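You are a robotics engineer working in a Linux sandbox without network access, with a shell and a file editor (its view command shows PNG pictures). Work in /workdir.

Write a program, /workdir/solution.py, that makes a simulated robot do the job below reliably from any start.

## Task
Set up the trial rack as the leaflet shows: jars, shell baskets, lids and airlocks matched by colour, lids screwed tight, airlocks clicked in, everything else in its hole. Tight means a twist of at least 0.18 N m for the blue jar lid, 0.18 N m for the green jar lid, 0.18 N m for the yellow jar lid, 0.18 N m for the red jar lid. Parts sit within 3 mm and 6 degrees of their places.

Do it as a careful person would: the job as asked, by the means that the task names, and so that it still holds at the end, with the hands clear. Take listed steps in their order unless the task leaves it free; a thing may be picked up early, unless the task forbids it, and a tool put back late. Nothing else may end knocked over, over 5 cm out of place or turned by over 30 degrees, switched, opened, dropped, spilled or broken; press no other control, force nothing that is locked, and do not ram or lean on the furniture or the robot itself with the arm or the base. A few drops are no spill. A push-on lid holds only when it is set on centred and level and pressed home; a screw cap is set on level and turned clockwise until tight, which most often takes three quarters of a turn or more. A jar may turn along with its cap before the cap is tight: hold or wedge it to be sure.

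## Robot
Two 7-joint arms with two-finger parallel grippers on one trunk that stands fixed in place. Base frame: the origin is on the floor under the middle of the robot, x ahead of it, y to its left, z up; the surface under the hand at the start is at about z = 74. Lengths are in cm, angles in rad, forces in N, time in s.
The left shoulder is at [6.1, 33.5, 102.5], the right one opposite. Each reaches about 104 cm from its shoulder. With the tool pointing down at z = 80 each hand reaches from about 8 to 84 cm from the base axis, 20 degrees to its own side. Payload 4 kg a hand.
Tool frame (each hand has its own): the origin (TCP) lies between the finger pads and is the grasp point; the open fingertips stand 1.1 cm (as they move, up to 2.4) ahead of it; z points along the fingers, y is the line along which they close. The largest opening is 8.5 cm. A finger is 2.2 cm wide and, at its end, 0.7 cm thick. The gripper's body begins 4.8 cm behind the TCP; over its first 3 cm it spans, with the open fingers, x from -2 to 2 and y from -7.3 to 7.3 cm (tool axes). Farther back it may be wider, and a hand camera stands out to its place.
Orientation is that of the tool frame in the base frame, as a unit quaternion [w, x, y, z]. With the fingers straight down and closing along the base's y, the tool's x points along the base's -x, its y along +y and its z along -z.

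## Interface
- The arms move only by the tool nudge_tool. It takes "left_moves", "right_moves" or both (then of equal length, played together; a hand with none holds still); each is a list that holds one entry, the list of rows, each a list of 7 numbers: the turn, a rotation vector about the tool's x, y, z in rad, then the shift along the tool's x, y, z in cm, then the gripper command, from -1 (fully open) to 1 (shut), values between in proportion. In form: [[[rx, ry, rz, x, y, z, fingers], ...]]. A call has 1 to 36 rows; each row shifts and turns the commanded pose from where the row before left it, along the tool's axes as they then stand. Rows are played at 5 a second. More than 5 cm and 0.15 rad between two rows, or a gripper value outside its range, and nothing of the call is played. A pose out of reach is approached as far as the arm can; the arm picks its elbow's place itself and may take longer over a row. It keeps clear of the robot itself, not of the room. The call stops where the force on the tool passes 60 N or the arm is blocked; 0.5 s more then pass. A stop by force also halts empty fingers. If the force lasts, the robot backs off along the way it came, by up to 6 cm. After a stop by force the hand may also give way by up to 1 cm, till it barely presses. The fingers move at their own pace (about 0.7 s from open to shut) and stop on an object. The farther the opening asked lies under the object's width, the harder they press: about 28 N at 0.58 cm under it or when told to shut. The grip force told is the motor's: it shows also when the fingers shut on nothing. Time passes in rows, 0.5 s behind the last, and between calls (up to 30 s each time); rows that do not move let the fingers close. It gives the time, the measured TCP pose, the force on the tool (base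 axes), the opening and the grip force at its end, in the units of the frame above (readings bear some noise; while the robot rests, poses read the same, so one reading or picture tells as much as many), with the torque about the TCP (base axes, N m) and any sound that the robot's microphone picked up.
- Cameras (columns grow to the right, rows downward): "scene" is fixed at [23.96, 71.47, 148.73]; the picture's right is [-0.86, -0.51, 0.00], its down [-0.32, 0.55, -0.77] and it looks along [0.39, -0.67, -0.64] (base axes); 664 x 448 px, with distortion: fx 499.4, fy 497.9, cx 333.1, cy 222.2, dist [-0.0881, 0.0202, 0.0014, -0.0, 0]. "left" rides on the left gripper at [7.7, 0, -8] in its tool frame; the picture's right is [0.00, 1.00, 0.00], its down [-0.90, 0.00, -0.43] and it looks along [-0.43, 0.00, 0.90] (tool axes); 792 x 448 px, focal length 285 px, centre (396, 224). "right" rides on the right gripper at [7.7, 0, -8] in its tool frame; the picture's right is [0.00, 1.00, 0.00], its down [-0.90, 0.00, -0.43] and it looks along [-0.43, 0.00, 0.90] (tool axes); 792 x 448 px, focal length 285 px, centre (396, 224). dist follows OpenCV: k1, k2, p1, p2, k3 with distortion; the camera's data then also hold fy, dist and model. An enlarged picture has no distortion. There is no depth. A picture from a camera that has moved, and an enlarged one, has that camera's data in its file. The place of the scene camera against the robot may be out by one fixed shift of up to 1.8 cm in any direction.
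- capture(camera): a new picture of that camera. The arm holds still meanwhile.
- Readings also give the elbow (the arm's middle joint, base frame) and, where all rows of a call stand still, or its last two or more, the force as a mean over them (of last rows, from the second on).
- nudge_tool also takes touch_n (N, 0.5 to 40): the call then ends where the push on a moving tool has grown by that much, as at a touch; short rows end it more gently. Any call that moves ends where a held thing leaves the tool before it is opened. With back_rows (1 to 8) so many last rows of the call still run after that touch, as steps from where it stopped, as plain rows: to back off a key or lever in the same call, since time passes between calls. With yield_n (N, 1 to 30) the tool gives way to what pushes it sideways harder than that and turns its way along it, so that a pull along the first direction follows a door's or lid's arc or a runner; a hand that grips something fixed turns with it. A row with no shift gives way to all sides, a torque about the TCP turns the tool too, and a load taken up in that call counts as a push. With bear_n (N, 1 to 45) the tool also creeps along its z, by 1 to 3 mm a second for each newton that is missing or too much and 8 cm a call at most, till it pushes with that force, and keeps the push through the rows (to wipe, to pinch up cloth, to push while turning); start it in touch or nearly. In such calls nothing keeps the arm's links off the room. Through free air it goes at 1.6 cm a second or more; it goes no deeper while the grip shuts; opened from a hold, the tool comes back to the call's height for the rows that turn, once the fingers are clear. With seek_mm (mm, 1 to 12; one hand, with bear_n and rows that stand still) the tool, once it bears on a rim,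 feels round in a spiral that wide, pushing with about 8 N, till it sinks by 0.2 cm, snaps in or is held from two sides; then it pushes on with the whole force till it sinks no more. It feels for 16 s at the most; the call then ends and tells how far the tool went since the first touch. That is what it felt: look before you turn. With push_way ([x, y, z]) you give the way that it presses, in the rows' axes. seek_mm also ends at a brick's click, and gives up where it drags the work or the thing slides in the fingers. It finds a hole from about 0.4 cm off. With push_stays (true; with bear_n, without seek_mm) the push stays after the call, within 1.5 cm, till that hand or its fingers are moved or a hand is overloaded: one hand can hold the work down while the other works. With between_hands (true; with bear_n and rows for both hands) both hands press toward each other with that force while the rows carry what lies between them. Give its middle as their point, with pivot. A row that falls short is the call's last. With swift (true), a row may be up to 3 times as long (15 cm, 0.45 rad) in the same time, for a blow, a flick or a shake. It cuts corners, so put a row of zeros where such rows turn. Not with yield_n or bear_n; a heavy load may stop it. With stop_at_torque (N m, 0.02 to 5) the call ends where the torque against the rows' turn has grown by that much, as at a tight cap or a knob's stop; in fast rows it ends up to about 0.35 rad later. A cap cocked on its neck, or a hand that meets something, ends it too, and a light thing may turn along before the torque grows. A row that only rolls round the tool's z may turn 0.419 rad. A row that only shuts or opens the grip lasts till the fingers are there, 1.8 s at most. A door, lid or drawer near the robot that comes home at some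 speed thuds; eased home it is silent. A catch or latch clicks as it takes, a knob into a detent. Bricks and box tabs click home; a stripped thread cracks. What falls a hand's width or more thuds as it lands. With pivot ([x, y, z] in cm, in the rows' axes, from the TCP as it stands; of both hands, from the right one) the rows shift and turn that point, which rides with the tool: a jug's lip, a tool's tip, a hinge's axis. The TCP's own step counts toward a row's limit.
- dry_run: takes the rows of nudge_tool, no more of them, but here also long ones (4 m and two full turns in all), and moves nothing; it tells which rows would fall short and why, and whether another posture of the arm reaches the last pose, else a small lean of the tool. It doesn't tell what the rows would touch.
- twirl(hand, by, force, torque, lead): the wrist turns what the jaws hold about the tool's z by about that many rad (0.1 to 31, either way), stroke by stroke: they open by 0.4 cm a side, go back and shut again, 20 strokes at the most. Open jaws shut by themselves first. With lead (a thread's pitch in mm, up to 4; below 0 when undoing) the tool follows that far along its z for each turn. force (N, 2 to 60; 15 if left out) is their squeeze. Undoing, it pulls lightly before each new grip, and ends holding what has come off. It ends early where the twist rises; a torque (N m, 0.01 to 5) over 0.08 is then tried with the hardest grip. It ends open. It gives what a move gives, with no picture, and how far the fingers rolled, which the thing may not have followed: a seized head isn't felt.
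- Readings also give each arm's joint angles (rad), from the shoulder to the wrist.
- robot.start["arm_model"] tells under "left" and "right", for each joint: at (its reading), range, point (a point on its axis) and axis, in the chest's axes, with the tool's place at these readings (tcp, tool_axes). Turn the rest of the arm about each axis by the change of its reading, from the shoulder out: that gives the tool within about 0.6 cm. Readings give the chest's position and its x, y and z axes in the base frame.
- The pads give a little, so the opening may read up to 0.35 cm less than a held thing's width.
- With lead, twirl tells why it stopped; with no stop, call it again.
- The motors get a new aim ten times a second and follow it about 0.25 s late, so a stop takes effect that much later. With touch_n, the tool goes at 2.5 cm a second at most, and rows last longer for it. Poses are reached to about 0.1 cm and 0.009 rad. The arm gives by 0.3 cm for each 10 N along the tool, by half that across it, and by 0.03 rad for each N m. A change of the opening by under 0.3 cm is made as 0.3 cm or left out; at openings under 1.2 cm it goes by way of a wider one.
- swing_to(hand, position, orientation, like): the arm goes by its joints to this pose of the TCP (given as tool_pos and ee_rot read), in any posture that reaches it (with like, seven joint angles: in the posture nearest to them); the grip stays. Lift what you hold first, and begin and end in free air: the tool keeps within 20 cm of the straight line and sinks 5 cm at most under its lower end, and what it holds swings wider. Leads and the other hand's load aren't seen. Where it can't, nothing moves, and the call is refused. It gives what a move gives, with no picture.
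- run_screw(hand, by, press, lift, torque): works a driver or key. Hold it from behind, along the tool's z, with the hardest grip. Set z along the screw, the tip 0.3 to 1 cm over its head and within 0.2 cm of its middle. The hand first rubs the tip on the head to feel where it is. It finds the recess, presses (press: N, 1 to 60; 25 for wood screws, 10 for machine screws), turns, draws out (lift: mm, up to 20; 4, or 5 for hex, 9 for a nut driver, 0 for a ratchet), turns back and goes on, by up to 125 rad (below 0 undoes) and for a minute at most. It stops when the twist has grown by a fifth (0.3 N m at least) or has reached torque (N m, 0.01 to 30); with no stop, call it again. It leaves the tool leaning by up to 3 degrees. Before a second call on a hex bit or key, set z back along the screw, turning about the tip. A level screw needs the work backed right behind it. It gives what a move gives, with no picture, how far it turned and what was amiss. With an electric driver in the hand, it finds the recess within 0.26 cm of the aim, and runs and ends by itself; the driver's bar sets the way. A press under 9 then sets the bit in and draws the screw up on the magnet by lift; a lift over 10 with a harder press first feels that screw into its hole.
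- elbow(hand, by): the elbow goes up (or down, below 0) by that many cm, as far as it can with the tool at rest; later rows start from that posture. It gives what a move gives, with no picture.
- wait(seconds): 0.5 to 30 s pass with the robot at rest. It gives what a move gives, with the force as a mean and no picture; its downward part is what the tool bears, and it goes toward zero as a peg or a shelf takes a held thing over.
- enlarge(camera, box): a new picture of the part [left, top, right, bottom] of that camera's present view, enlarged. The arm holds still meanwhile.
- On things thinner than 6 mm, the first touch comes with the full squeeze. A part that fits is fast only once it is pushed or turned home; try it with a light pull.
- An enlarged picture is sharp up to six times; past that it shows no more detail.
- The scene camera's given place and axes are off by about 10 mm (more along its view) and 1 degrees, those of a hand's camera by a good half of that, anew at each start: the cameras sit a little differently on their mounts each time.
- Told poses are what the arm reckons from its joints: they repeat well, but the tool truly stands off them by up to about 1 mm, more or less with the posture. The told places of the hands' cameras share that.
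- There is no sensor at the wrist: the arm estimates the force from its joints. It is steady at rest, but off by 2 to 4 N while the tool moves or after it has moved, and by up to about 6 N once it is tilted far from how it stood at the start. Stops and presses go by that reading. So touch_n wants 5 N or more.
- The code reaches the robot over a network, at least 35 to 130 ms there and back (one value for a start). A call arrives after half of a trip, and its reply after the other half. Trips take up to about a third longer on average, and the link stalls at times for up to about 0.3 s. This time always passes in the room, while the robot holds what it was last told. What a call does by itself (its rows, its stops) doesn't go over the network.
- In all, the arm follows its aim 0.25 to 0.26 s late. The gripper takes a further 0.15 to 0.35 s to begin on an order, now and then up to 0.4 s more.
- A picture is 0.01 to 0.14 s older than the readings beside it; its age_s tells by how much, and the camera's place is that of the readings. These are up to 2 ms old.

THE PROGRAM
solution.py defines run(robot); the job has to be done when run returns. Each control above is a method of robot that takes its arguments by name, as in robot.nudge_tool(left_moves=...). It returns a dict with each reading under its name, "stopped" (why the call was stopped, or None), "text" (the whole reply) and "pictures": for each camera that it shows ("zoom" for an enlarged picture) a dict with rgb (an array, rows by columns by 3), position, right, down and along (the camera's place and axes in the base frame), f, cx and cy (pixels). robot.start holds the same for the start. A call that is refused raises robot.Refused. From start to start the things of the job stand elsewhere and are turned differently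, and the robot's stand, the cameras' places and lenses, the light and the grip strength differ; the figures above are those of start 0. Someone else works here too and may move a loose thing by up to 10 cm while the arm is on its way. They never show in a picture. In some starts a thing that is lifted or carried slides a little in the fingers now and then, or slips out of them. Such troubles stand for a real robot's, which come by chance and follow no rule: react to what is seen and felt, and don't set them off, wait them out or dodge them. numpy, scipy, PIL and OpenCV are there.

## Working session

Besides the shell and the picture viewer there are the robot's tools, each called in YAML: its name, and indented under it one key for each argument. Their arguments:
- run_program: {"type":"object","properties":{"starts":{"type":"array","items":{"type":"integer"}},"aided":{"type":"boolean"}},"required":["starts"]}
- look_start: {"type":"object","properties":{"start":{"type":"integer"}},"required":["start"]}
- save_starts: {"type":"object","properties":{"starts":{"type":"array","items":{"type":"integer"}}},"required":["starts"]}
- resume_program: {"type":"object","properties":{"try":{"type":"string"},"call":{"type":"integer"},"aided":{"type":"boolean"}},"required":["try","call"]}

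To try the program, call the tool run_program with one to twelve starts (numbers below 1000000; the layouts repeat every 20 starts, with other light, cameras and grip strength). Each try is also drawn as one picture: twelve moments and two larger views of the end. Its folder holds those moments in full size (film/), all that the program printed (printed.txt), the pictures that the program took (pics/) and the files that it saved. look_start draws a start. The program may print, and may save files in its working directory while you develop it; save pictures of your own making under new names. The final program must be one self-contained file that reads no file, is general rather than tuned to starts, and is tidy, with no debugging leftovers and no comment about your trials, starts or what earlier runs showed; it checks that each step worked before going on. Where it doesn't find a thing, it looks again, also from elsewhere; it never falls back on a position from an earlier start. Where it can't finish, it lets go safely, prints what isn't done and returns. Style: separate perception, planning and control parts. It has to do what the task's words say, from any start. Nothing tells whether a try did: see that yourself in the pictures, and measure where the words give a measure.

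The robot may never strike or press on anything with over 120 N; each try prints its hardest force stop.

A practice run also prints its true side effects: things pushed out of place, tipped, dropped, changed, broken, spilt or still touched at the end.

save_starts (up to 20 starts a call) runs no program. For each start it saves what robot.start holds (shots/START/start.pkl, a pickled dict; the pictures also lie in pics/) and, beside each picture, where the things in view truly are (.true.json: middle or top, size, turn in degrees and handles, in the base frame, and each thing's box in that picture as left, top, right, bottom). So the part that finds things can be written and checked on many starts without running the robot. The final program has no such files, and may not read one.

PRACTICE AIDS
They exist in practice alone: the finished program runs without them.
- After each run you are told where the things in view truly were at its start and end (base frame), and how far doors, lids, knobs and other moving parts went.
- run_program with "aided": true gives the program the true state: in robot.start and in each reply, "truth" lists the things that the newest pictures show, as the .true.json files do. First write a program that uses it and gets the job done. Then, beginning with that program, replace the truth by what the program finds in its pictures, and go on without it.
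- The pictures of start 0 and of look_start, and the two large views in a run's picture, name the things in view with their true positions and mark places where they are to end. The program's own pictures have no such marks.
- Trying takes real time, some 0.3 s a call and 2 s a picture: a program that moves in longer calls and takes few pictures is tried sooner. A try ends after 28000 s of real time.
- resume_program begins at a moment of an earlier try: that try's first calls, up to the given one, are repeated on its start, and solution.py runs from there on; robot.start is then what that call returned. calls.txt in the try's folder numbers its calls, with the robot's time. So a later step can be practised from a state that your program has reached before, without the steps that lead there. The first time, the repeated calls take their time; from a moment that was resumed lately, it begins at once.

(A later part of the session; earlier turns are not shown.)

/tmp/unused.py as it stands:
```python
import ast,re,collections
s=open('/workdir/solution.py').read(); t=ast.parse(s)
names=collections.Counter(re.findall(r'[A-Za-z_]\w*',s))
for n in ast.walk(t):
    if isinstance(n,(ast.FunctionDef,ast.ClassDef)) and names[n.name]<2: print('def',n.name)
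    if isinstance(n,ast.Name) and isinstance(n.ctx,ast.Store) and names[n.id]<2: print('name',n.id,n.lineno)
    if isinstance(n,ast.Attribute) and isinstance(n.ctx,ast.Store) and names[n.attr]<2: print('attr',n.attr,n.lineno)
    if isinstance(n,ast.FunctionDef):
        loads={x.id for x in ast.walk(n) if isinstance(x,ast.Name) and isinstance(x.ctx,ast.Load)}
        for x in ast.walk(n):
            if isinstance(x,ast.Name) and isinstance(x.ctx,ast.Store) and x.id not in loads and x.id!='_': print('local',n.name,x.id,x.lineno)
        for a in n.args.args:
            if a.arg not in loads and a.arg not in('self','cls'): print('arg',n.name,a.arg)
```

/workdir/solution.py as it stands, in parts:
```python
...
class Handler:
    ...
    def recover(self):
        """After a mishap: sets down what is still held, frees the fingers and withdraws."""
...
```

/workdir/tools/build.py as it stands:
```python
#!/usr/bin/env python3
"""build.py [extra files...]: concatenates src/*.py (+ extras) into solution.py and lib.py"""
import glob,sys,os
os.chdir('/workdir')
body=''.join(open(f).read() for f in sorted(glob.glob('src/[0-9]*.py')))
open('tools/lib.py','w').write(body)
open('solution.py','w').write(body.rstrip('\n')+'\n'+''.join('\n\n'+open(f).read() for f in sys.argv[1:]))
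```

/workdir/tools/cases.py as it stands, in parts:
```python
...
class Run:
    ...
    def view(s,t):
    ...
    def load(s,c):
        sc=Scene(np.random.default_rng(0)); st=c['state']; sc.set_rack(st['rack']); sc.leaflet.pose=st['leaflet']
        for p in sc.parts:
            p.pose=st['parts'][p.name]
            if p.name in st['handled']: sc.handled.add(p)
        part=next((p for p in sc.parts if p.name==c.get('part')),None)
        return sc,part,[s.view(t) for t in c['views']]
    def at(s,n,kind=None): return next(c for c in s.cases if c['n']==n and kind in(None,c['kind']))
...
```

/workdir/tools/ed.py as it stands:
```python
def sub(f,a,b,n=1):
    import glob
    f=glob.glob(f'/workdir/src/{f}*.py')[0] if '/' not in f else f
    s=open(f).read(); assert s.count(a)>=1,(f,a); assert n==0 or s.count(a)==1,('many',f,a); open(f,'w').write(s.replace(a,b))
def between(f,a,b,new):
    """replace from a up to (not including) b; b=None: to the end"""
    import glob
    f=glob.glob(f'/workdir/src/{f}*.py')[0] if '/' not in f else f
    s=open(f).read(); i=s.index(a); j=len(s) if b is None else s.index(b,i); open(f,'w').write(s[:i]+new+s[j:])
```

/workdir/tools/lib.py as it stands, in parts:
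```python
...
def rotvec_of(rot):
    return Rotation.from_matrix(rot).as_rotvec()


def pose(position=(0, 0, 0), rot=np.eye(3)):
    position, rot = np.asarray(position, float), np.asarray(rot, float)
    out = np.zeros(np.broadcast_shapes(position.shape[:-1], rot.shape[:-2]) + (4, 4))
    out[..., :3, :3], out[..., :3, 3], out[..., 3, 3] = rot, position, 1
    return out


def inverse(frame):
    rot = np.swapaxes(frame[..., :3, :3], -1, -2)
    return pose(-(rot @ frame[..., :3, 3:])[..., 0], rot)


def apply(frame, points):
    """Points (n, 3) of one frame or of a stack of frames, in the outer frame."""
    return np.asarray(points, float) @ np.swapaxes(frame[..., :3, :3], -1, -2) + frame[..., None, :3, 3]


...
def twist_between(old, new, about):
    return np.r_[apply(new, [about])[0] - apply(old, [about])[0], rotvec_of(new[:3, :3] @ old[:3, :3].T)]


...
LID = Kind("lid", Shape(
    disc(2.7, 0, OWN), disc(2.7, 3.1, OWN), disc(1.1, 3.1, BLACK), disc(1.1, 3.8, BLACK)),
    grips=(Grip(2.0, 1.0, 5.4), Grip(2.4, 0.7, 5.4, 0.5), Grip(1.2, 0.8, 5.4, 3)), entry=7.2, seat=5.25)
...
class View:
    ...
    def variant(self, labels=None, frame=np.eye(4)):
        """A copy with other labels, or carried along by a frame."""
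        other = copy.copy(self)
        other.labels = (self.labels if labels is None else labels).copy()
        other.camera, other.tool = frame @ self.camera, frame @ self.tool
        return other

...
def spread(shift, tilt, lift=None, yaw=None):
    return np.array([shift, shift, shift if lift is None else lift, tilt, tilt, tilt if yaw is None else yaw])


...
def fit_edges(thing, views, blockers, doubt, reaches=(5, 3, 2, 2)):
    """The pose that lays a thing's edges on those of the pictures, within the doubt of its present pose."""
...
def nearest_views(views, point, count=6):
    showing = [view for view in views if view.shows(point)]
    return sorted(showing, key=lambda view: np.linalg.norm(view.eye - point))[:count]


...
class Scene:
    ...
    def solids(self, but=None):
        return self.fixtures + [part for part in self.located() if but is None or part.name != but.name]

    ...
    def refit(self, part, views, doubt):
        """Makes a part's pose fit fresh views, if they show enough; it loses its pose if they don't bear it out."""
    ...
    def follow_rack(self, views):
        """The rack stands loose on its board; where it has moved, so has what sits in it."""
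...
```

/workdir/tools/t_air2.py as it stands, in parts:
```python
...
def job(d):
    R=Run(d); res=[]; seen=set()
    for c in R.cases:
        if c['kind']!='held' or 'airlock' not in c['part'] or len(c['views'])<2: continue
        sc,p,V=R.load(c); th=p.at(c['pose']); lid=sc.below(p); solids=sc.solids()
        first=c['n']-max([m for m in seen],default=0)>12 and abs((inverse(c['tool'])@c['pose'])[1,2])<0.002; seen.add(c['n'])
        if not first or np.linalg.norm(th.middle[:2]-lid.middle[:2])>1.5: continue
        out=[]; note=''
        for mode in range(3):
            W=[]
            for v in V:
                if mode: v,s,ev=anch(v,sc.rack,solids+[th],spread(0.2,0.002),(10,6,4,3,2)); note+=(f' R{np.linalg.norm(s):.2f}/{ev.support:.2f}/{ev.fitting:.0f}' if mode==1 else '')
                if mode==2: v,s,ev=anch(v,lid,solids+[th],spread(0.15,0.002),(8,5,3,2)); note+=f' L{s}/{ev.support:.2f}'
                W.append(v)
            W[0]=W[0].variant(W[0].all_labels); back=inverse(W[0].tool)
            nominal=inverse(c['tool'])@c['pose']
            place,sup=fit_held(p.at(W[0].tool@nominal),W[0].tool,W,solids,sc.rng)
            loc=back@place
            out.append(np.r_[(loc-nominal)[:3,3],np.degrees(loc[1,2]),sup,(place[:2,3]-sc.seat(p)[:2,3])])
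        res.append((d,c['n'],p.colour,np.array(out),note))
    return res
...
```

```bash
cd /workdir/tools; cat > t_follow3.py <<'E'
from cases import *
def anch(view,thing,blockers,doubt,reaches):
    place,ev=fit_edges(thing,[view],[b for b in blockers if b.kind],doubt,reaches)
    return (view.variant(frame=thing.pose@inverse(place)) if ev.support>0.6 else view),twist_between(thing.pose,place,0*X)
E={0.002:[],0.006:[],0.015:[]}
for d in ('028_start100','028_start116','028_start136','028_start105','028_start109','028_start118'):
    R=Run(d)
    c=next(c for c in R.cases if c['kind']=='update' and sum('lid' in n for n in c['state']['handled'])==4)
    sc,_,V=R.load(c); old=sc.rack.pose; sc.follow_rack(V); motion=sc.rack.pose@inverse(old)
    print(d,'turn %.2f'%np.degrees(rotvec_of(motion[:3,:3])[2]))
    for p in [p for p in sc.parts if p.kind is LID]:
        ref=p.at(fit_edges(p,nearest_views(V,p.middle),sc.solids(p),spread(0.25,0.01,0.1,0.03),(5,3,2))[0]).middle
        cc=[x for x in R.cases if x['kind']=='refit' and x['part']==p.name and x['n']<c['n']][-1]; line_=''
        for yaw in E:
            s2,q,W=R.load(cc); W,tw=zip(*[anch(v,s2.rack,s2.solids(),spread(0.2,0.002,yaw=yaw),(10,6,4,3,2)) for v in W])
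            s2.refit(q,list(W),cc['doubt']); e=(apply(motion,[q.middle])[0]-ref)[:2]; E[yaw].append(e); line_+=f'  {e} yaw{np.degrees(tw[0][5]):.2f}'
        print('   ',p.name[:3],line_)
for k,e in E.items(): print(k,np.mean(e,0),np.std(e,0),np.abs(e).max(0))
E
./py t_follow3.py
```

```text
028_start100 turn -1.09
    blu   [0.   0.06] yaw-0.08  [-0.02  0.07] yaw-0.22  [-0.03  0.07] yaw-0.26
    gre   [-0.    0.02] yaw-0.26  [-0.02  0.05] yaw-0.66  [-0.03  0.06] yaw-0.75
    yel   [-0.06  0.03] yaw-0.32  [-0.04  0.06] yaw-0.68  [-0.03  0.06] yaw-0.75
    red   [-0.19  0.  ] yaw-0.33  [-0.21 -0.02] yaw-0.64  [ 0.   -0.02] yaw-0.68
028_start116 turn -0.38
    blu   [0.01 0.1 ] yaw-0.02  [0.01 0.1 ] yaw-0.05  [0.01 0.1 ] yaw-0.05
    gre   [0.02 0.05] yaw-0.06  [0.02 0.06] yaw-0.12  [0.02 0.06] yaw-0.14
    yel   [-0.01  0.03] yaw-0.12  [-0.01  0.04] yaw-0.23  [-0.    0.04] yaw-0.25
    red   [-0.04 -0.1 ] yaw-0.11  [-0.02 -0.09] yaw-0.20  [-0.01 -0.09] yaw-0.22
028_start136 turn -0.43
    blu   [0.02 0.11] yaw-0.09  [0.   0.12] yaw-0.22  [-0.    0.12] yaw-0.27
    gre   [0.04 0.06] yaw-0.13  [0.03 0.07] yaw-0.27  [0.02 0.08] yaw-0.30
    yel   [-0.01  0.04] yaw-0.15  [0.   0.05] yaw-0.29  [0.   0.05] yaw-0.31
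    red   [-0.06 -0.1 ] yaw-0.14  [-0.03 -0.09] yaw-0.23  [-0.03 -0.09] yaw-0.25
028_start105 turn -0.03
    blu   [-0.03  0.09] yaw-0.03  [-0.04  0.09] yaw-0.07  [-0.04  0.09] yaw-0.08
    gre   [-0.02  0.07] yaw-0.05  [-0.02  0.07] yaw-0.09  [-0.02  0.07] yaw-0.10
    yel   [-0.01  0.06] yaw-0.03  [-0.01  0.06] yaw-0.06  [-0.01  0.06] yaw-0.06
    red   [-0.02 -0.05] yaw-0.03  [-0.01 -0.05] yaw-0.06  [-0.01 -0.04] yaw-0.06
028_start109 turn -0.18
    blu   [-0.03  0.11] yaw-0.02  [-0.03  0.11] yaw-0.04  [-0.03  0.11] yaw-0.05
    gre   [-0.03  0.04] yaw-0.06  [-0.04  0.05] yaw-0.13  [-0.04  0.05] yaw-0.14
    yel   [0.   0.04] yaw-0.06  [0.01 0.05] yaw-0.11  [0.01 0.05] yaw-0.12
    red   [-0.04 -0.06] yaw-0.06  [-0.03 -0.06] yaw-0.11  [-0.03 -0.06] yaw-0.12
028_start118 turn -0.26
    blu   [-0.01 -0.  ] yaw0.02  [-0.01 -0.01] yaw0.04  [-0.01 -0.01] yaw0.04
    gre   [-0.02 -0.04] yaw0.01  [-0.02 -0.05] yaw0.02  [-0.02 -0.05] yaw0.02
    yel   [0.01 0.05] yaw-0.05  [0.02 0.05] yaw-0.10  [0.02 0.05] yaw-0.11
    red   [-0.02 -0.07] yaw-0.07  [-0.   -0.06] yaw-0.13  [-0.   -0.06] yaw-0.14
0.002 [-0.02  0.02] [0.04 0.06] [0.19 0.11]
0.006 [-0.02  0.03] [0.04 0.06] [0.21 0.12]
0.015 [-0.01  0.03] [0.02 0.06] [0.04 0.12]
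```

```bash
cd /workdir/tools; sed -e 's/for mode in range(3)/for mode in range(2)/' -e 's/if mode: v,s,ev=anch(v,sc.rack,solids+\[th\],spread(0.2,0.002)/v,s,ev=anch(v,sc.rack,solids+[th],spread(0.2,0.002,yaw=[0.002,0.015][mode])/' t_air2.py > t_air3.py; time ./py t_air3.py 021 028
```

```text
73 tip xyz in tool, askew, support, tip-seat
[[ 0.05 -0.   -0.   -0.01  0.74  0.06 -0.01]
 [ 0.04  0.    0.01 -0.05  0.74  0.07 -0.02]]
[[0.19 0.09 0.12 0.89 0.07 0.15 0.11]
 [0.13 0.1  0.11 0.88 0.06 0.16 0.12]]
021_start69 360 red askew [2.09 2.71] sup [0.7 0.7] dtip [-0.03 -0.06]  R0.03/0.93/155 R0.01/0.96/109
021_start74 436 blue askew [-0.22  3.16] sup [0.48 0.46] dtip [ 0.45 -0.43]  R0.00/0.00/0 R0.04/0.97/139
021_start81 400 blue askew [-2.24 -1.92] sup [0.75 0.72] dtip [0.01 0.03]  R0.00/0.00/0 R0.02/0.96/153
021_start88 336 blue askew [ 1.09 -1.18] sup [0.78 0.71] dtip [ 0.11 -0.23]  R0.01/0.96/125 R0.02/0.96/207
021_start93 424 red askew [ 1.83 -1.14] sup [0.57 0.68] dtip [0.31 0.01]  R0.03/0.94/99 R0.01/0.97/201
028_start109 455 green askew [ 0.88 -0.34] sup [0.5  0.63] dtip [-0.18  0.01]  R0.02/0.94/152 R0.01/0.94/198
028_start118 385 blue askew [-1.94 -0.06] sup [0.75 0.74] dtip [-0.11  0.15]  R0.01/0.96/116 R0.00/0.94/124
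028_start118 425 yellow askew [-2.83 -1.41] sup [0.81 0.79] dtip [0.09 0.1 ]  R0.01/0.96/145 R0.02/0.98/183
real	1m0.416s
user	1m52.759s
sys	0m1.270s
```

```bash
cd /workdir; python3 - <<'E'
import sys; sys.path.insert(0,'tools')
from ed import sub
sub('30',"fit_edges(rack, [view], parts, spread(0.2, 0.002), (10, 6, 4, 3, 2))","fit_edges(rack, [view], parts, spread(0.2, 0.002, yaw=0.015), (10, 6, 4, 3, 2))")
E
python3 tools/build.py; python3 -m py_compile solution.py && echo ok; awk 'length>120{print FILENAME": "FNR}' solution.py; python3 /tmp/unused.py 2>&1 | tail -5; grep -n "open(\|truth\|pickle\|print(" solution.py; wc -l solution.py; cp solution.py /tmp/solution_v3.py
```

```text
ok
def run
arg edges eye
arg edges eye
def __add__
2240:            print("The rack was not found.")
2251:                print(f"Looking again: {mishap}.")
2261:        print(f"Stopping, since a call was refused: {refusal}")
2264:    print("Not done: " + ", ".join(undone) + "." if undone else "The trial rack is set up.")
2264 solution.py
```

run_program:
  starts: [137,138,139,140,141,142,143,144,145,146,147,148]
  aided: false

```text
start 137: the program ran to its end; ended at 1349 s after 505 calls; force stops 0; side effects: none; picture: runs/030_start137/film.png
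truly, at the start (base frame, cm): blue trial jar middle [63.0, -18.0, 78.9], turned -90.0 degrees; blue shell basket middle [50.1, 47.9, 78.5], turned -9.0 degrees; green trial jar middle [66.5, 28.7, 78.9], turned 70.0 degrees; green shell basket middle [53.6, -26.2, 78.5], turned -37.0 degrees; yellow trial jar middle [63.0, 36.0, 78.9], turned -90.0 degrees; yellow shell basket middle [47.7, -11.7, 78.5], turned -89.0 degrees; red trial jar middle [62.6, -27.2, 78.9], turned -90.0 degrees; red shell basket middle [55.0, 36.0, 78.5], turned -90.0 degrees; small vinegar bottle middle [44.6, -33.4, 79.6], turned 90.0 degrees; small pink funnel middle [38.7, 1.9, 77.8], turned 67.0 degrees; dosing cup middle [37.2, 10.8, 77.2], turned -67.0 degrees; batch marker middle [44.0, 9.0, 77.9], turned -90.0 degrees; blue jar lid middle [44.2, 39.6, 76.8], turned 150.0 degrees; blue airlock middle [65.4, -35.3, 78.0], turned -39.0 degrees; green jar lid middle [35.7, -21.6, 76.5], turned -28.0 degrees; green airlock middle [70.0, 49.0, 77.1], turned -175.0 degrees
truly, at the end (base frame, cm): blue trial jar middle [62.0, 17.8, 79.7], turned -91.0 degrees; blue shell basket middle [62.0, 17.9, 81.5], turned -3.0 degrees; green trial jar middle [62.0, 9.2, 79.7], turned 90.0 degrees; green shell basket middle [62.1, 9.3, 81.5], turned -42.0 degrees; yellow trial jar middle [62.0, 0.8, 79.7], turned -90.0 degrees; yellow shell basket middle [61.9, 0.8, 81.5], turned -92.0 degrees; red trial jar middle [62.0, -7.7, 79.7], turned -90.0 degrees; red shell basket middle [62.0, -7.7, 81.5], turned -84.0 degrees; small vinegar bottle middle [54.7, 18.1, 80.4], turned 84.0 degrees; small pink funnel middle [54.6, 9.7, 78.8], turned 71.0 degrees; dosing cup middle [54.5, 1.0, 78.0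], turned -65.0 degrees; batch marker middle [54.5, -7.5, 78.7], turned -90.0 degrees; blue jar lid middle [62.0, 17.8, 84.4], turned -27.0 degrees; blue airlock middle [62.0, 17.8, 88.4], turned -37.0 degrees; green jar lid middle [62.0, 9.2, 84.4], turned 73.0 degrees; green airlock middle [62.0, 9.2, 88.4], turned -180.0 degrees
The trial rack is set up.

start 138: the program ran to its end; ended at 1431 s after 524 calls; force stops 0; side effects: none; picture: runs/030_start138/film.png
truly, at the start (base frame, cm): blue trial jar middle [71.9, -32.4, 78.9], turned 173.0 degrees; blue shell basket middle [59.8, 36.8, 78.5], turned -95.0 degrees; green trial jar middle [73.0, 18.0, 78.9], turned -90.0 degrees; green shell basket middle [64.0, -41.2, 78.5], turned 85.0 degrees; yellow trial jar middle [73.0, 26.0, 78.9], turned -90.0 degrees; yellow shell basket middle [63.9, -29.8, 78.5], turned 112.0 degrees; red trial jar middle [81.2, -34.7, 78.5], turned 108.0 degrees; red shell basket middle [65.0, 26.0, 78.5], turned -90.0 degrees; small vinegar bottle middle [57.2, -20.6, 79.6], turned -125.0 degrees; small pink funnel middle [45.6, 0.9, 76.9], turned -15.0 degrees; dosing cup middle [48.3, 10.0, 77.2], turned 165.0 degrees; batch marker middle [54.0, -1.0, 77.9], turned -90.0 degrees; blue jar lid middle [45.6, 26.9, 76.5], turned -16.0 degrees; blue airlock middle [80.3, -43.9, 77.1], turned 67.0 degrees; green jar lid middle [52.0, -28.0, 76.8], turned 95.0 degrees; green airlock middle [72.2, 37.2, 78.0], turned -161.0 degrees
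truly, at the end (base frame, cm): blue trial jar middle [72.1, 7.8, 79.7], turned 179.0 degrees; blue shell basket middle [72.0, 7.8, 81.5], turned -101.0 degrees; green trial jar middle [72.0, -0.7, 79.7], turned -93.0 degrees; green shell basket middle [72.0, -0.8, 81.5], turned 86.0 degrees; yellow trial jar middle [71.9, -9.3, 79.7], turned -91.0 degrees; yellow shell basket middle [71.9, -9.3, 81.5], turned 112.0 degrees; red trial jar middle [71.8, -17.8, 79.7], turned 89.0 degrees; red shell basket middle [71.9, -17.8, 81.5], turned -94.0 degrees; small vinegar bottle middle [64.7, 8.1, 80.4], turned -124.0 degrees; small pink funnel middle [64.6, -0.4, 78.8], turned -22.0 degrees; dosing cup middle [64.6, -8.9, 78.0], turned 158.0 degrees; batch marker middle [64.4, -17.5, 78.7], turned -90.0 degrees; blue jar lid middle [72.1, 7.8, 84.4], turned -128.0 degrees; blue airlock middle [72.1, 7.8, 88.4], turned 66.0 degrees; green jar lid middle [72.0, -0.7, 84.4], turned -85.0 degrees; green airlock middle [72.0, -0.7, 88.4], turned -163.0 degrees
The trial rack is set up.

start 139: the program ran to its end; ended at 1330 s after 508 calls; force stops 0; side effects: none; picture: runs/030_start139/film.png
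truly, at the start (base frame, cm): blue trial jar middle [63.0, -28.0, 78.9], turned -90.0 degrees; blue shell basket middle [57.3, 43.2, 76.0], turned 56.0 degrees; green trial jar middle [65.2, 17.4, 78.9], turned 103.0 degrees; green shell basket middle [58.7, -41.2, 78.5], turned 165.0 degrees; yellow trial jar middle [67.2, 25.4, 78.9], turned 110.0 degrees; yellow shell basket middle [53.4, -31.4, 78.5], turned 149.0 degrees; red trial jar middle [66.3, -34.4, 78.9], turned -180.0 degrees; red shell basket middle [49.3, 25.4, 78.5], turned 107.0 degrees; small vinegar bottle middle [38.5, -26.5, 79.6], turned 171.0 degrees; small pink funnel middle [44.4, -11.5, 77.8], turned -84.0 degrees; dosing cup middle [39.4, 7.7, 77.2], turned 27.0 degrees; batch marker middle [44.0, -1.0, 77.9], turned -90.0 degrees; blue jar lid middle [41.0, 31.9, 76.8], turned 95.0 degrees; blue airlock middle [69.9, -49.5, 77.1], turned -54.0 degrees; green jar lid middle [46.0, -28.0, 76.8], turned -90.0 degrees; green airlock middle [63.0, 34.0, 78.0], turned -90.0 degrees
truly, at the end (base frame, cm): blue trial jar middle [62.1, 7.8, 79.7], turned -91.0 degrees; blue shell basket middle [62.1, 7.8, 81.5], turned 22.0 degrees; green trial jar middle [62.1, -0.8, 79.7], turned 90.0 degrees; green shell basket middle [62.1, -0.8, 81.5], turned 168.0 degrees; yellow trial jar middle [62.0, -9.3, 79.7], turned 90.0 degrees; yellow shell basket middle [62.0, -9.3, 81.5], turned 153.0 degrees; red trial jar middle [62.0, -17.8, 79.7], turned 179.0 degrees; red shell basket middle [62.0, -17.8, 81.5], turned 111.0 degrees; small vinegar bottle middle [54.7, 8.1, 80.4], turned 170.0 degrees; small pink funnel middle [54.6, -0.4, 78.8], turned -82.0 degrees; dosing cup middle [54.5,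 -8.9, 78.0], turned 18.0 degrees; batch marker middle [54.5, -17.5, 78.7], turned -90.0 degrees; blue jar lid middle [62.1, 7.8, 84.4], turned -84.0 degrees; blue airlock middle [62.1, 7.8, 88.4], turned -50.0 degrees; green jar lid middle [62.1, -0.8, 84.4], turned 90.0 degrees; green airlock middle [62.1, -0.8, 88.4], turned -90.0 degrees
The trial rack is set up.

start 140: the program ran to its end; ended at 1423 s after 545 calls; force stops 0; side effects: none; picture: runs/030_start140/film.png
truly, at the start (base frame, cm): blue trial jar middle [64.9, -31.4, 78.9], turned -2.0 degrees; blue shell basket middle [52.8, 35.5, 78.5], turned -124.0 degrees; green trial jar middle [68.5, 18.7, 78.9], turned 135.0 degrees; green shell basket middle [52.7, -36.4, 78.5], turned 172.0 degrees; yellow trial jar middle [63.0, 26.0, 78.9], turned -90.0 degrees; yellow shell basket middle [54.5, -28.0, 78.5], turned -90.0 degrees; red trial jar middle [71.3, -41.6, 78.5], turned -31.0 degrees; red shell basket middle [55.0, 26.0, 78.5], turned -90.0 degrees; small vinegar bottle middle [37.4, -31.7, 79.6], turned 88.0 degrees; small pink funnel middle [44.2, -11.6, 77.8], turned -45.0 degrees; dosing cup middle [37.4, 2.9, 77.2], turned 126.0 degrees; batch marker middle [44.0, -1.0, 77.9], turned -90.0 degrees; blue jar lid middle [41.9, 26.0, 76.8], turned 57.0 degrees; blue airlock middle [70.1, -49.9, 77.1], turned 175.0 degrees; green jar lid middle [45.7, -24.9, 76.8], turned -173.0 degrees; green airlock middle [62.8, 38.8, 78.0], turned -149.0 degrees
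truly, at the end (base frame, cm): blue trial jar middle [62.1, 7.7, 79.7], turned 0.0 degrees; green trial jar middle [62.1, -0.8, 79.7], turned 90.0 degrees; green shell basket middle [62.1, -0.7, 81.5], turned 174.0 degrees; yellow trial jar middle [61.9, -9.3, 79.7], turned -92.0 degrees; yellow shell basket middle [62.0, -9.3, 81.5], turned -95.0 degrees; red trial jar middle [61.9, -17.7, 79.7], turned -89.0 degrees; red shell basket middle [61.9, -17.7, 81.5], turned -93.0 degrees; small vinegar bottle middle [54.6, 8.1, 80.4], turned 89.0 degrees; small pink funnel middle [54.6, -0.4, 78.8], turned -50.0 degrees; dosing cup middle [54.6, -9.0, 78.0], turned 134.0 degrees; batch marker middle [54.5, -17.4, 78.7], turned -90.0 degrees; blue jar lid middle [62.1, 7.7, 84.4], turned -117.0 degrees; blue airlock middle [62.1, 7.7, 88.4], turned 170.0 degrees; green jar lid middle [62.1, -0.8, 84.4], turned 11.0 degrees; green airlock middle [62.1, -0.8, 88.4], turned -154.0 degrees; yellow jar lid middle [61.9, -9.3, 84.4], turned 20.0 degrees
Looking again: the left hand did not get through (stopped in row 5 (left hand): the held thing left the tool; the commanded pose is now the measured one).
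The trial rack is set up.

start 141: the program ran to its end; ended at 1313 s after 498 calls; force stops 0; side effects: none; picture: runs/030_start141/film.png
truly, at the start (base frame, cm): blue trial jar middle [65.3, -22.6, 78.9], turned 83.0 degrees; blue shell basket middle [57.1, 43.5, 78.5], turned 39.0 degrees; green trial jar middle [65.9, 22.5, 78.9], turned -152.0 degrees; green shell basket middle [55.0, -31.0, 78.5], turned -90.0 degrees; yellow trial jar middle [73.2, 32.0, 78.2], turned 89.0 degrees; yellow shell basket middle [54.5, -23.0, 78.5], turned -90.0 degrees; red trial jar middle [63.0, -31.0, 78.9], turned -90.0 degrees; red shell basket middle [55.9, 35.9, 78.5], turned -119.0 degrees; small vinegar bottle middle [51.6, -41.6, 79.6], turned -28.0 degrees; small pink funnel middle [38.6, 1.5, 77.8], turned -159.0 degrees; dosing cup middle [37.8, 10.5, 77.2], turned -122.0 degrees; batch marker middle [44.0, 4.0, 77.9], turned -90.0 degrees; blue jar lid middle [43.7, 29.2, 76.8], turned 156.0 degrees; blue airlock middle [63.0, -39.0, 78.0], turned -90.0 degrees; green jar lid middle [41.8, -15.0, 76.8], turned -5.0 degrees; green airlock middle [63.0, 39.0, 78.0], turned -90.0 degrees
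truly, at the end (base frame, cm): blue trial jar middle [62.0, 12.8, 79.7], turned 90.0 degrees; green trial jar middle [62.0, 4.2, 79.7], turned -180.0 degrees; green shell basket middle [62.1, 4.3, 81.5], turned -94.0 degrees; yellow trial jar middle [62.0, -4.3, 79.7], turned 90.0 degrees; yellow shell basket middle [62.0, -4.3, 81.5], turned -98.0 degrees; red trial jar middle [62.0, -12.8, 79.7], turned -90.0 degrees; red shell basket middle [62.1, -12.8, 81.5], turned -114.0 degrees; small vinegar bottle middle [54.6, 13.0, 80.4], turned -21.0 degrees; small pink funnel middle [54.6, 4.4, 78.8], turned -159.0 degrees; dosing cup middle [54.6, -3.9, 78.0], turned -118.0 degrees; batch marker middle [54.5, -12.6, 78.7], turned -91.0 degrees; blue jar lid middle [62.0, 12.8, 84.4], turned -28.0 degrees; blue airlock middle [62.0, 12.8, 88.4], turned -95.0 degrees; green jar lid middle [62.0, 4.2, 84.4], turned -178.0 degrees; green airlock middle [62.0, 4.2, 88.4], turned -97.0 degrees; yellow jar lid middle [62.0, -4.3, 84.4], turned 105.0 degrees
The trial rack is set up.

start 142: the program ran to its end; ended at 1408 s after 546 calls; force stops 0; side effects: none; picture: runs/030_start142/film.png
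truly, at the start (base frame, cm): blue trial jar middle [63.0, -28.0, 78.9], turned -90.0 degrees; blue shell basket middle [53.1, 42.8, 76.0], turned 13.0 degrees; green trial jar middle [63.0, 18.0, 78.9], turned -90.0 degrees; green shell basket middle [57.9, -41.5, 78.5], turned 88.0 degrees; yellow trial jar middle [64.8, 28.5, 78.9], turned 135.0 degrees; yellow shell basket middle [54.5, -28.0, 78.5], turned -90.0 degrees; red trial jar middle [68.3, -37.6, 78.9], turned -149.0 degrees; red shell basket middle [54.7, 28.3, 78.5], turned -120.0 degrees; small vinegar bottle middle [37.2, -40.5, 79.6], turned 28.0 degrees; small pink funnel middle [38.0, -10.9, 77.8], turned 68.0 degrees; dosing cup middle [45.9, 7.1, 77.2], turned -86.0 degrees; batch marker middle [44.0, -1.0, 77.9], turned -90.0 degrees; blue jar lid middle [35.6, 26.9, 76.5], turned -56.0 degrees; blue airlock middle [67.3, -47.0, 78.0], turned -161.0 degrees; green jar lid middle [43.6, -23.2, 76.8], turned -157.0 degrees; green airlock middle [60.7, 38.1, 78.0], turned -11.0 degrees
truly, at the end (base frame, cm): blue trial jar middle [62.0, 7.7, 79.7], turned -90.0 degrees; green trial jar middle [62.0, -0.8, 79.7], turned -91.0 degrees; green shell basket middle [62.0, -0.8, 81.5], turned 92.0 degrees; yellow trial jar middle [62.0, -9.3, 79.7], turned 90.0 degrees; yellow shell basket middle [62.1, -9.2, 81.5], turned -86.0 degrees; red trial jar middle [62.0, -17.7, 79.7], turned -180.0 degrees; red shell basket middle [62.0, -17.7, 81.5], turned -132.0 degrees; small vinegar bottle middle [54.5, 8.0, 80.4], turned 29.0 degrees; small pink funnel middle [54.6, -0.4, 78.8], turned 66.0 degrees; dosing cup middle [54.5, -9.0, 78.0], turned -92.0 degrees; batch marker middle [54.6, -17.5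, 78.7], turned -90.0 degrees; blue jar lid middle [62.0, 7.7, 84.4], turned 140.0 degrees; blue airlock middle [62.0, 7.7, 88.4], turned -160.0 degrees; green jar lid middle [62.0, -0.8, 84.4], turned 20.0 degrees; green airlock middle [62.0, -0.8, 88.4], turned -15.0 degrees; yellow jar lid middle [62.0, -9.3, 84.4], turned -86.0 degrees
Looking again: the green basket is not where it was.
The trial rack is set up.

start 143: the program ran to its end; ended at 1427 s after 551 calls; force stops 0; side effects: none; picture: runs/030_start143/film.png
truly, at the start (base frame, cm): blue trial jar middle [63.0, -23.0, 78.9], turned -90.0 degrees; blue shell basket middle [53.3, 43.1, 78.5], turned 43.0 degrees; green trial jar middle [63.0, 23.0, 78.9], turned -90.0 degrees; green shell basket middle [55.0, -31.0, 78.5], turned -90.0 degrees; yellow trial jar middle [66.5, 30.4, 78.9], turned 55.0 degrees; yellow shell basket middle [53.4, -22.0, 78.5], turned 138.0 degrees; red trial jar middle [67.4, -32.8, 78.9], turned -156.0 degrees; red shell basket middle [55.0, 31.0, 78.5], turned -90.0 degrees; small vinegar bottle middle [40.1, -8.9, 79.6], turned -8.0 degrees; small pink funnel middle [37.2, 9.1, 77.8], turned -9.0 degrees; dosing cup middle [48.3, -1.2, 77.2], turned 81.0 degrees; batch marker middle [44.0, 4.0, 77.9], turned -90.0 degrees; blue jar lid middle [45.4, 26.8, 76.8], turned -178.0 degrees; blue airlock middle [76.3, -42.9, 75.4], turned -87.0 degrees; green jar lid middle [38.0, -27.9, 76.8], turned 106.0 degrees; green airlock middle [70.1, 39.3, 77.1], turned 85.0 degrees
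truly, at the end (base frame, cm): blue trial jar middle [62.0, 12.8, 79.7], turned -92.0 degrees; blue shell basket middle [62.0, 12.7, 81.5], turned 40.0 degrees; green trial jar middle [62.0, 4.3, 79.7], turned -89.0 degrees; green shell basket middle [62.1, 4.4, 81.5], turned -82.0 degrees; yellow trial jar middle [62.0, -4.3, 79.7], turned 90.0 degrees; yellow shell basket middle [62.0, -4.2, 81.5], turned 143.0 degrees; red trial jar middle [62.0, -12.7, 79.7], turned -180.0 degrees; red shell basket middle [62.0, -12.7, 81.5], turned -83.0 degrees; small vinegar bottle middle [54.7, 13.0, 80.4], turned -4.0 degrees; small pink funnel middle [54.5, 4.5, 78.8], turned -9.0 degrees; dosing cup middle [54.5, -3.9, 78.0], turned 95.0 degrees; batch marker middle [54.6, -12.6, 78.7], turned -91.0 degrees; blue jar lid middle [62.0, 12.8, 84.4], turned 3.0 degrees; blue airlock middle [62.0, 12.8, 88.4], turned -48.0 degrees; green jar lid middle [62.0, 4.3, 84.4], turned -78.0 degrees; green airlock middle [62.0, 4.3, 88.4], turned 83.0 degrees
The trial rack is set up.

start 144: the program ran to its end; ended at 1334 s after 508 calls; force stops 0; side effects: none; picture: runs/030_start144/film.png
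truly, at the start (base frame, cm): blue trial jar middle [62.8, -18.0, 78.9], turned 18.0 degrees; blue shell basket middle [51.0, 46.2, 78.5], turned 67.0 degrees; green trial jar middle [58.0, 28.0, 78.9], turned -90.0 degrees; green shell basket middle [50.0, -26.0, 78.5], turned -90.0 degrees; yellow trial jar middle [58.0, 36.0, 78.9], turned -90.0 degrees; yellow shell basket middle [49.5, -18.0, 78.5], turned -90.0 degrees; red trial jar middle [61.0, -26.8, 78.9], turned -152.0 degrees; red shell basket middle [43.2, 39.8, 78.5], turned 134.0 degrees; small vinegar bottle middle [32.2, -21.7, 79.6], turned 165.0 degrees; small pink funnel middle [32.6, 6.3, 77.8], turned -75.0 degrees; dosing cup middle [40.3, 14.7, 77.2], turned 104.0 degrees; batch marker middle [39.0, 9.0, 77.9], turned -90.0 degrees; blue jar lid middle [33.3, 37.6, 76.8], turned 81.0 degrees; blue airlock middle [63.3, -33.9, 78.0], turned -100.0 degrees; green jar lid middle [41.4, -13.5, 76.8], turned 82.0 degrees; green airlock middle [59.4, 46.5, 78.0], turned -173.0 degrees
truly, at the end (base frame, cm): blue trial jar middle [57.2, 17.8, 79.7], turned -2.0 degrees; blue shell basket middle [57.2, 17.7, 81.5], turned 71.0 degrees; green trial jar middle [57.0, 9.2, 79.7], turned -93.0 degrees; green shell basket middle [57.1, 9.2, 81.5], turned -100.0 degrees; yellow trial jar middle [57.0, 0.7, 79.7], turned -91.0 degrees; yellow shell basket middle [57.0, 0.6, 81.5], turned -93.0 degrees; red trial jar middle [56.9, -7.7, 79.7], turned 179.0 degrees; red shell basket middle [56.9, -7.8, 81.5], turned 141.0 degrees; small vinegar bottle middle [49.8, 18.1, 80.4], turned 170.0 degrees; small pink funnel middle [49.6, 9.5, 78.8], turned -72.0 degrees; dosing cup middle [49.5, 1.0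, 78.0], turned 108.0 degrees; batch marker middle [49.4, -7.5, 78.7], turned -91.0 degrees; blue jar lid middle [57.2, 17.8, 84.4], turned -108.0 degrees; blue airlock middle [57.2, 17.8, 88.4], turned -106.0 degrees; green jar lid middle [57.0, 9.2, 84.4], turned -97.0 degrees; green airlock middle [57.0, 9.2, 88.4], turned -173.0 degrees
The trial rack is set up.

start 145: the program ran to its end; ended at 1468 s after 569 calls; force stops 0; side effects: none; picture: runs/030_start145/film.png
truly, at the start (base frame, cm): blue trial jar middle [60.3, -28.2, 78.9], turned 159.0 degrees; blue shell basket middle [43.3, 34.4, 78.5], turned 55.0 degrees; green trial jar middle [58.0, 18.0, 78.9], turned -90.0 degrees; green shell basket middle [49.3, -34.3, 78.5], turned 161.0 degrees; yellow trial jar middle [59.4, 25.0, 78.9], turned -93.0 degrees; yellow shell basket middle [49.5, -28.0, 78.5], turned -90.0 degrees; red trial jar middle [58.0, -36.0, 78.9], turned -90.0 degrees; red shell basket middle [50.0, 26.0, 78.5], turned -90.0 degrees; small vinegar bottle middle [37.0, -46.1, 79.6], turned 14.0 degrees; small pink funnel middle [35.6, -8.0, 77.8], turned 154.0 degrees; dosing cup middle [33.9, 7.9, 77.2], turned 89.0 degrees; batch marker middle [39.0, -1.0, 77.9], turned -90.0 degrees; blue jar lid middle [38.3, 25.7, 76.8], turned -179.0 degrees; blue airlock middle [57.2, -47.3, 78.0], turned 143.0 degrees; green jar lid middle [38.5, -18.4, 76.8], turned -4.0 degrees; green airlock middle [61.6, 31.1, 78.0], turned 34.0 degrees
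truly, at the end (base frame, cm): blue trial jar middle [57.1, 7.8, 79.7], turned -180.0 degrees; green trial jar middle [57.0, -0.8, 79.7], turned -89.0 degrees; green shell basket middle [57.1, -0.8, 81.5], turned 158.0 degrees; yellow trial jar middle [57.0, -9.3, 79.7], turned -90.0 degrees; yellow shell basket middle [56.9, -9.3, 81.5], turned -97.0 degrees; red trial jar middle [57.0, -17.7, 79.7], turned -91.0 degrees; red shell basket middle [57.0, -17.7, 81.5], turned -96.0 degrees; small vinegar bottle middle [49.8, 8.1, 80.4], turned 15.0 degrees; small pink funnel middle [49.6, -0.4, 78.8], turned 158.0 degrees; dosing cup middle [49.6, -8.9, 78.0], turned 104.0 degrees; batch marker middle [49.5, -17.5, 78.7], turned -90.0 degrees; blue jar lid middle [57.1, 7.8, 84.4], turned 3.0 degrees; blue airlock middle [57.1, 7.8, 88.4], turned 150.0 degrees; green jar lid middle [57.0, -0.8, 84.4], turned 160.0 degrees; green airlock middle [57.0, -0.8, 88.4], turned 39.0 degrees; yellow jar lid middle [57.0, -9.3, 84.4], turned -93.0 degrees
Looking again: the blue jar is not where it was.
Looking again: the right hand did not get through (stopped in row 5 (right hand): the held thing left the tool; the commanded pose is now the measured one).
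The trial rack is set up.

start 146: the program ran to its end; ended at 1302 s after 506 calls; force stops 0; side effects: none; picture: runs/030_start146/film.png
truly, at the start (base frame, cm): blue trial jar middle [63.0, -28.0, 78.9], turned -90.0 degrees; blue shell basket middle [56.9, 44.5, 76.0], turned -4.0 degrees; green trial jar middle [63.0, 18.0, 78.9], turned -90.0 degrees; green shell basket middle [52.3, -37.3, 78.5], turned 16.0 degrees; yellow trial jar middle [64.3, 27.1, 78.9], turned 32.0 degrees; yellow shell basket middle [54.5, -28.0, 78.5], turned -90.0 degrees; red trial jar middle [63.0, -36.0, 78.9], turned -90.0 degrees; red shell basket middle [53.0, 27.3, 78.5], turned 127.0 degrees; small vinegar bottle middle [37.2, -23.1, 79.6], turned 78.0 degrees; small pink funnel middle [44.0, -9.0, 77.8], turned -90.0 degrees; dosing cup middle [40.0, -1.9, 77.2], turned -77.0 degrees; batch marker middle [44.0, -1.0, 77.9], turned -90.0 degrees; blue jar lid middle [41.8, 27.7, 76.8], turned -87.0 degrees; blue airlock middle [60.2, -41.7, 78.0], turned -3.0 degrees; green jar lid middle [46.3, -23.5, 76.8], turned 157.0 degrees; green airlock middle [66.8, 38.5, 78.0], turned 119.0 degrees
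truly, at the end (base frame, cm): blue trial jar middle [62.0, 7.8, 79.7], turned -89.0 degrees; blue shell basket middle [62.0, 7.8, 81.5], turned -62.0 degrees; green trial jar middle [62.0, -0.8, 79.7], turned -89.0 degrees; green shell basket middle [62.1, -0.8, 81.5], turned 15.0 degrees; yellow trial jar middle [62.0, -9.3, 79.7], turned -1.0 degrees; yellow shell basket middle [62.0, -9.3, 81.5], turned -92.0 degrees; red trial jar middle [62.0, -17.8, 79.7], turned -91.0 degrees; red shell basket middle [62.1, -17.7, 81.5], turned 122.0 degrees; small vinegar bottle middle [54.6, 8.1, 80.4], turned 81.0 degrees; small pink funnel middle [54.6, -0.4, 78.8], turned -85.0 degrees; dosing cup middle [54.7, -8.9, 78.0], turned -70.0 degrees; batch marker middle [54.5, -17.5, 78.7], turned -90.0 degrees; blue jar lid middle [62.0, 7.8, 84.4], turned 98.0 degrees; blue airlock middle [62.0, 7.8, 88.4], turned -6.0 degrees; green jar lid middle [62.0, -0.8, 84.4], turned -23.0 degrees; green airlock middle [62.0, -0.8, 88.4], turned 114.0 degrees
The trial rack is set up.

start 147: the program ran to its end; ended at 1512 s after 589 calls; force stops 0; side effects: none; picture: runs/030_start147/film.png
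truly, at the start (base frame, cm): blue trial jar middle [74.1, -32.5, 78.9], turned -19.0 degrees; blue shell basket middle [62.7, 31.9, 78.5], turned 60.0 degrees; green trial jar middle [73.0, 13.0, 78.9], turned -90.0 degrees; green shell basket middle [64.2, -44.0, 78.5], turned 92.0 degrees; yellow trial jar middle [75.2, 22.6, 78.9], turned -52.0 degrees; yellow shell basket middle [64.5, -33.0, 78.5], turned -90.0 degrees; red trial jar middle [71.7, -42.3, 78.9], turned -28.0 degrees; red shell basket middle [65.0, 21.0, 78.5], turned -90.0 degrees; small vinegar bottle middle [56.7, -49.6, 79.6], turned 16.0 degrees; small pink funnel middle [48.6, -1.4, 77.8], turned 154.0 degrees; dosing cup middle [47.4, 6.9, 77.2], turned 176.0 degrees; batch marker middle [54.0, -6.0, 77.9], turned -90.0 degrees; blue jar lid middle [50.4, 23.8, 76.8], turned 124.0 degrees; blue airlock middle [73.0, -49.0, 78.0], turned -90.0 degrees; green jar lid middle [51.6, -29.6, 76.8], turned -80.0 degrees; green airlock middle [80.1, 33.1, 77.1], turned -107.0 degrees
truly, at the end (base frame, cm): blue trial jar middle [72.0, 2.8, 79.7], turned -2.0 degrees; blue shell basket middle [72.0, 2.8, 81.5], turned 63.0 degrees; green trial jar middle [72.0, -5.8, 79.7], turned -91.0 degrees; green shell basket middle [72.0, -5.9, 81.5], turned 84.0 degrees; yellow trial jar middle [72.1, -14.3, 79.7], turned -90.0 degrees; yellow shell basket middle [72.1, -14.4, 81.5], turned -91.0 degrees; red trial jar middle [72.0, -22.7, 79.7], turned 0.0 degrees; red shell basket middle [72.0, -22.7, 81.5], turned -91.0 degrees; small vinegar bottle middle [64.7, 3.0, 80.4], turned 17.0 degrees; small pink funnel middle [64.6, -5.5, 78.8], turned 152.0 degrees; dosing cup middle [64.5, -13.9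, 78.0], turned 179.0 degrees; batch marker middle [64.6, -22.4, 78.7], turned -90.0 degrees; blue jar lid middle [72.0, 2.8, 84.4], turned -62.0 degrees; blue airlock middle [72.0, 2.8, 88.4], turned -83.0 degrees; green jar lid middle [72.0, -5.8, 84.4], turned 106.0 degrees; green airlock middle [72.0, -5.8, 88.4], turned -106.0 degrees
Looking again: the blue jar is not where it was.
The trial rack is set up.

start 148: the program ran to its end; ended at 1430 s after 549 calls; force stops 0; side effects: none; picture: runs/030_start148/film.png
truly, at the start (base frame, cm): blue trial jar middle [58.0, -13.0, 78.9], turned -90.0 degrees; blue shell basket middle [46.4, 51.9, 78.5], turned -105.0 degrees; green trial jar middle [55.7, 33.5, 78.9], turned -159.0 degrees; green shell basket middle [43.2, -20.8, 78.5], turned -22.0 degrees; yellow trial jar middle [58.0, 41.0, 78.9], turned -90.0 degrees; yellow shell basket middle [46.1, -11.9, 78.5], turned -119.0 degrees; red trial jar middle [58.0, -21.0, 78.9], turned -90.0 degrees; red shell basket middle [48.2, 44.2, 78.5], turned 139.0 degrees; small vinegar bottle middle [33.9, -0.8, 79.6], turned -118.0 degrees; small pink funnel middle [34.1, 15.4, 77.8], turned 20.0 degrees; dosing cup middle [30.2, 23.6, 76.3], turned 46.0 degrees; batch marker middle [39.0, 14.0, 77.9], turned -90.0 degrees; blue jar lid middle [36.6, 41.5, 76.8], turned -166.0 degrees; blue airlock middle [58.3, -31.6, 78.0], turned -20.0 degrees; green jar lid middle [32.5, -10.2, 76.8], turned 143.0 degrees; green airlock middle [68.4, 44.7, 75.4], turned -88.0 degrees
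truly, at the end (base frame, cm): blue trial jar middle [57.1, 22.7, 79.7], turned -90.0 degrees; blue shell basket middle [57.1, 22.8, 81.5], turned -106.0 degrees; green trial jar middle [57.0, 14.3, 79.7], turned -180.0 degrees; green shell basket middle [57.0, 14.3, 81.5], turned -27.0 degrees; yellow trial jar middle [57.0, 5.7, 79.7], turned -90.0 degrees; yellow shell basket middle [57.0, 5.7, 81.5], turned -113.0 degrees; red trial jar middle [57.0, -2.8, 79.7], turned -90.0 degrees; red shell basket middle [57.0, -2.7, 81.5], turned 145.0 degrees; small vinegar bottle middle [49.7, 23.1, 80.4], turned -117.0 degrees; small pink funnel middle [49.6, 14.4, 78.8], turned 24.0 degrees; dosing cup middle [49.5, 6.0, 78.0], turned 45.0 degrees; batch marker middle [49.5, -2.5, 78.7], turned -90.0 degrees; blue jar lid middle [57.1, 22.7, 84.4], turned 0.0 degrees; blue airlock middle [57.1, 22.7, 88.4], turned -14.0 degrees; green jar lid middle [57.0, 14.3, 84.4], turned -40.0 degrees; green airlock middle [57.0, 14.3, 88.4], turned 38.0 degrees
Looking again: the fingers did not get hold of the blue basket.
The trial rack is set up.
```

```bash
cd /workdir; cat tools/endview.py; python3 tools/endview.py 030
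```

```text
import sys,glob,json,numpy as np
from PIL import Image,ImageDraw
RACK={0:(59,-5),1:(59,0),2:(59,-5),3:(59,0),4:(54,5),5:(54,-5),6:(59,-5),7:(69,-10),8:(54,10),9:(49,0),10:(59,5),11:(64,-5)}
tiles=[]
dirs=sorted(glob.glob(f'/workdir/runs/{sys.argv[1]}_start*'),key=lambda d:int(d.split('start')[1]))
for d in dirs:
    js=[j for j in sorted(glob.glob(d+'/pics/*.json'),key=lambda s:int(s.split('/')[-1].split('_')[0])) if 'zoom' not in j and 'true' not in j]
    L=[j for j in js if 'left' in j][-6:]; R=[j for j in js if 'right' in j][-6:]
    c=(np.array(json.load(open(L[1]))['position'])+json.load(open(R[1]))['position'])/2
    target=np.array([c[0]+12,c[1]-1,84.])
    j=R[5]; cam=json.load(open(j)); p=target-cam['position']
    u,v=(np.array([p@cam['right'],p@cam['down']])/(p@cam['along'])*cam['f']+[cam['cx'],cam['cy']])
    im=Image.open(j[:-5]+'.png').convert('RGB').crop((int(u-170),int(v-90),int(u+250),int(v+110))).resize((460,219),Image.LANCZOS)
    ImageDraw.Draw(im).text((4,4),d.split('start')[1],fill=(255,255,255)); tiles.append(im)
W=3; out=Image.new('RGB',(460*W,219*((len(tiles)+W-1)//W)))
for k,t in enumerate(tiles): out.paste(t,(460*(k%W),219*(k//W)))
out.save('/tmp/end.png')
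```

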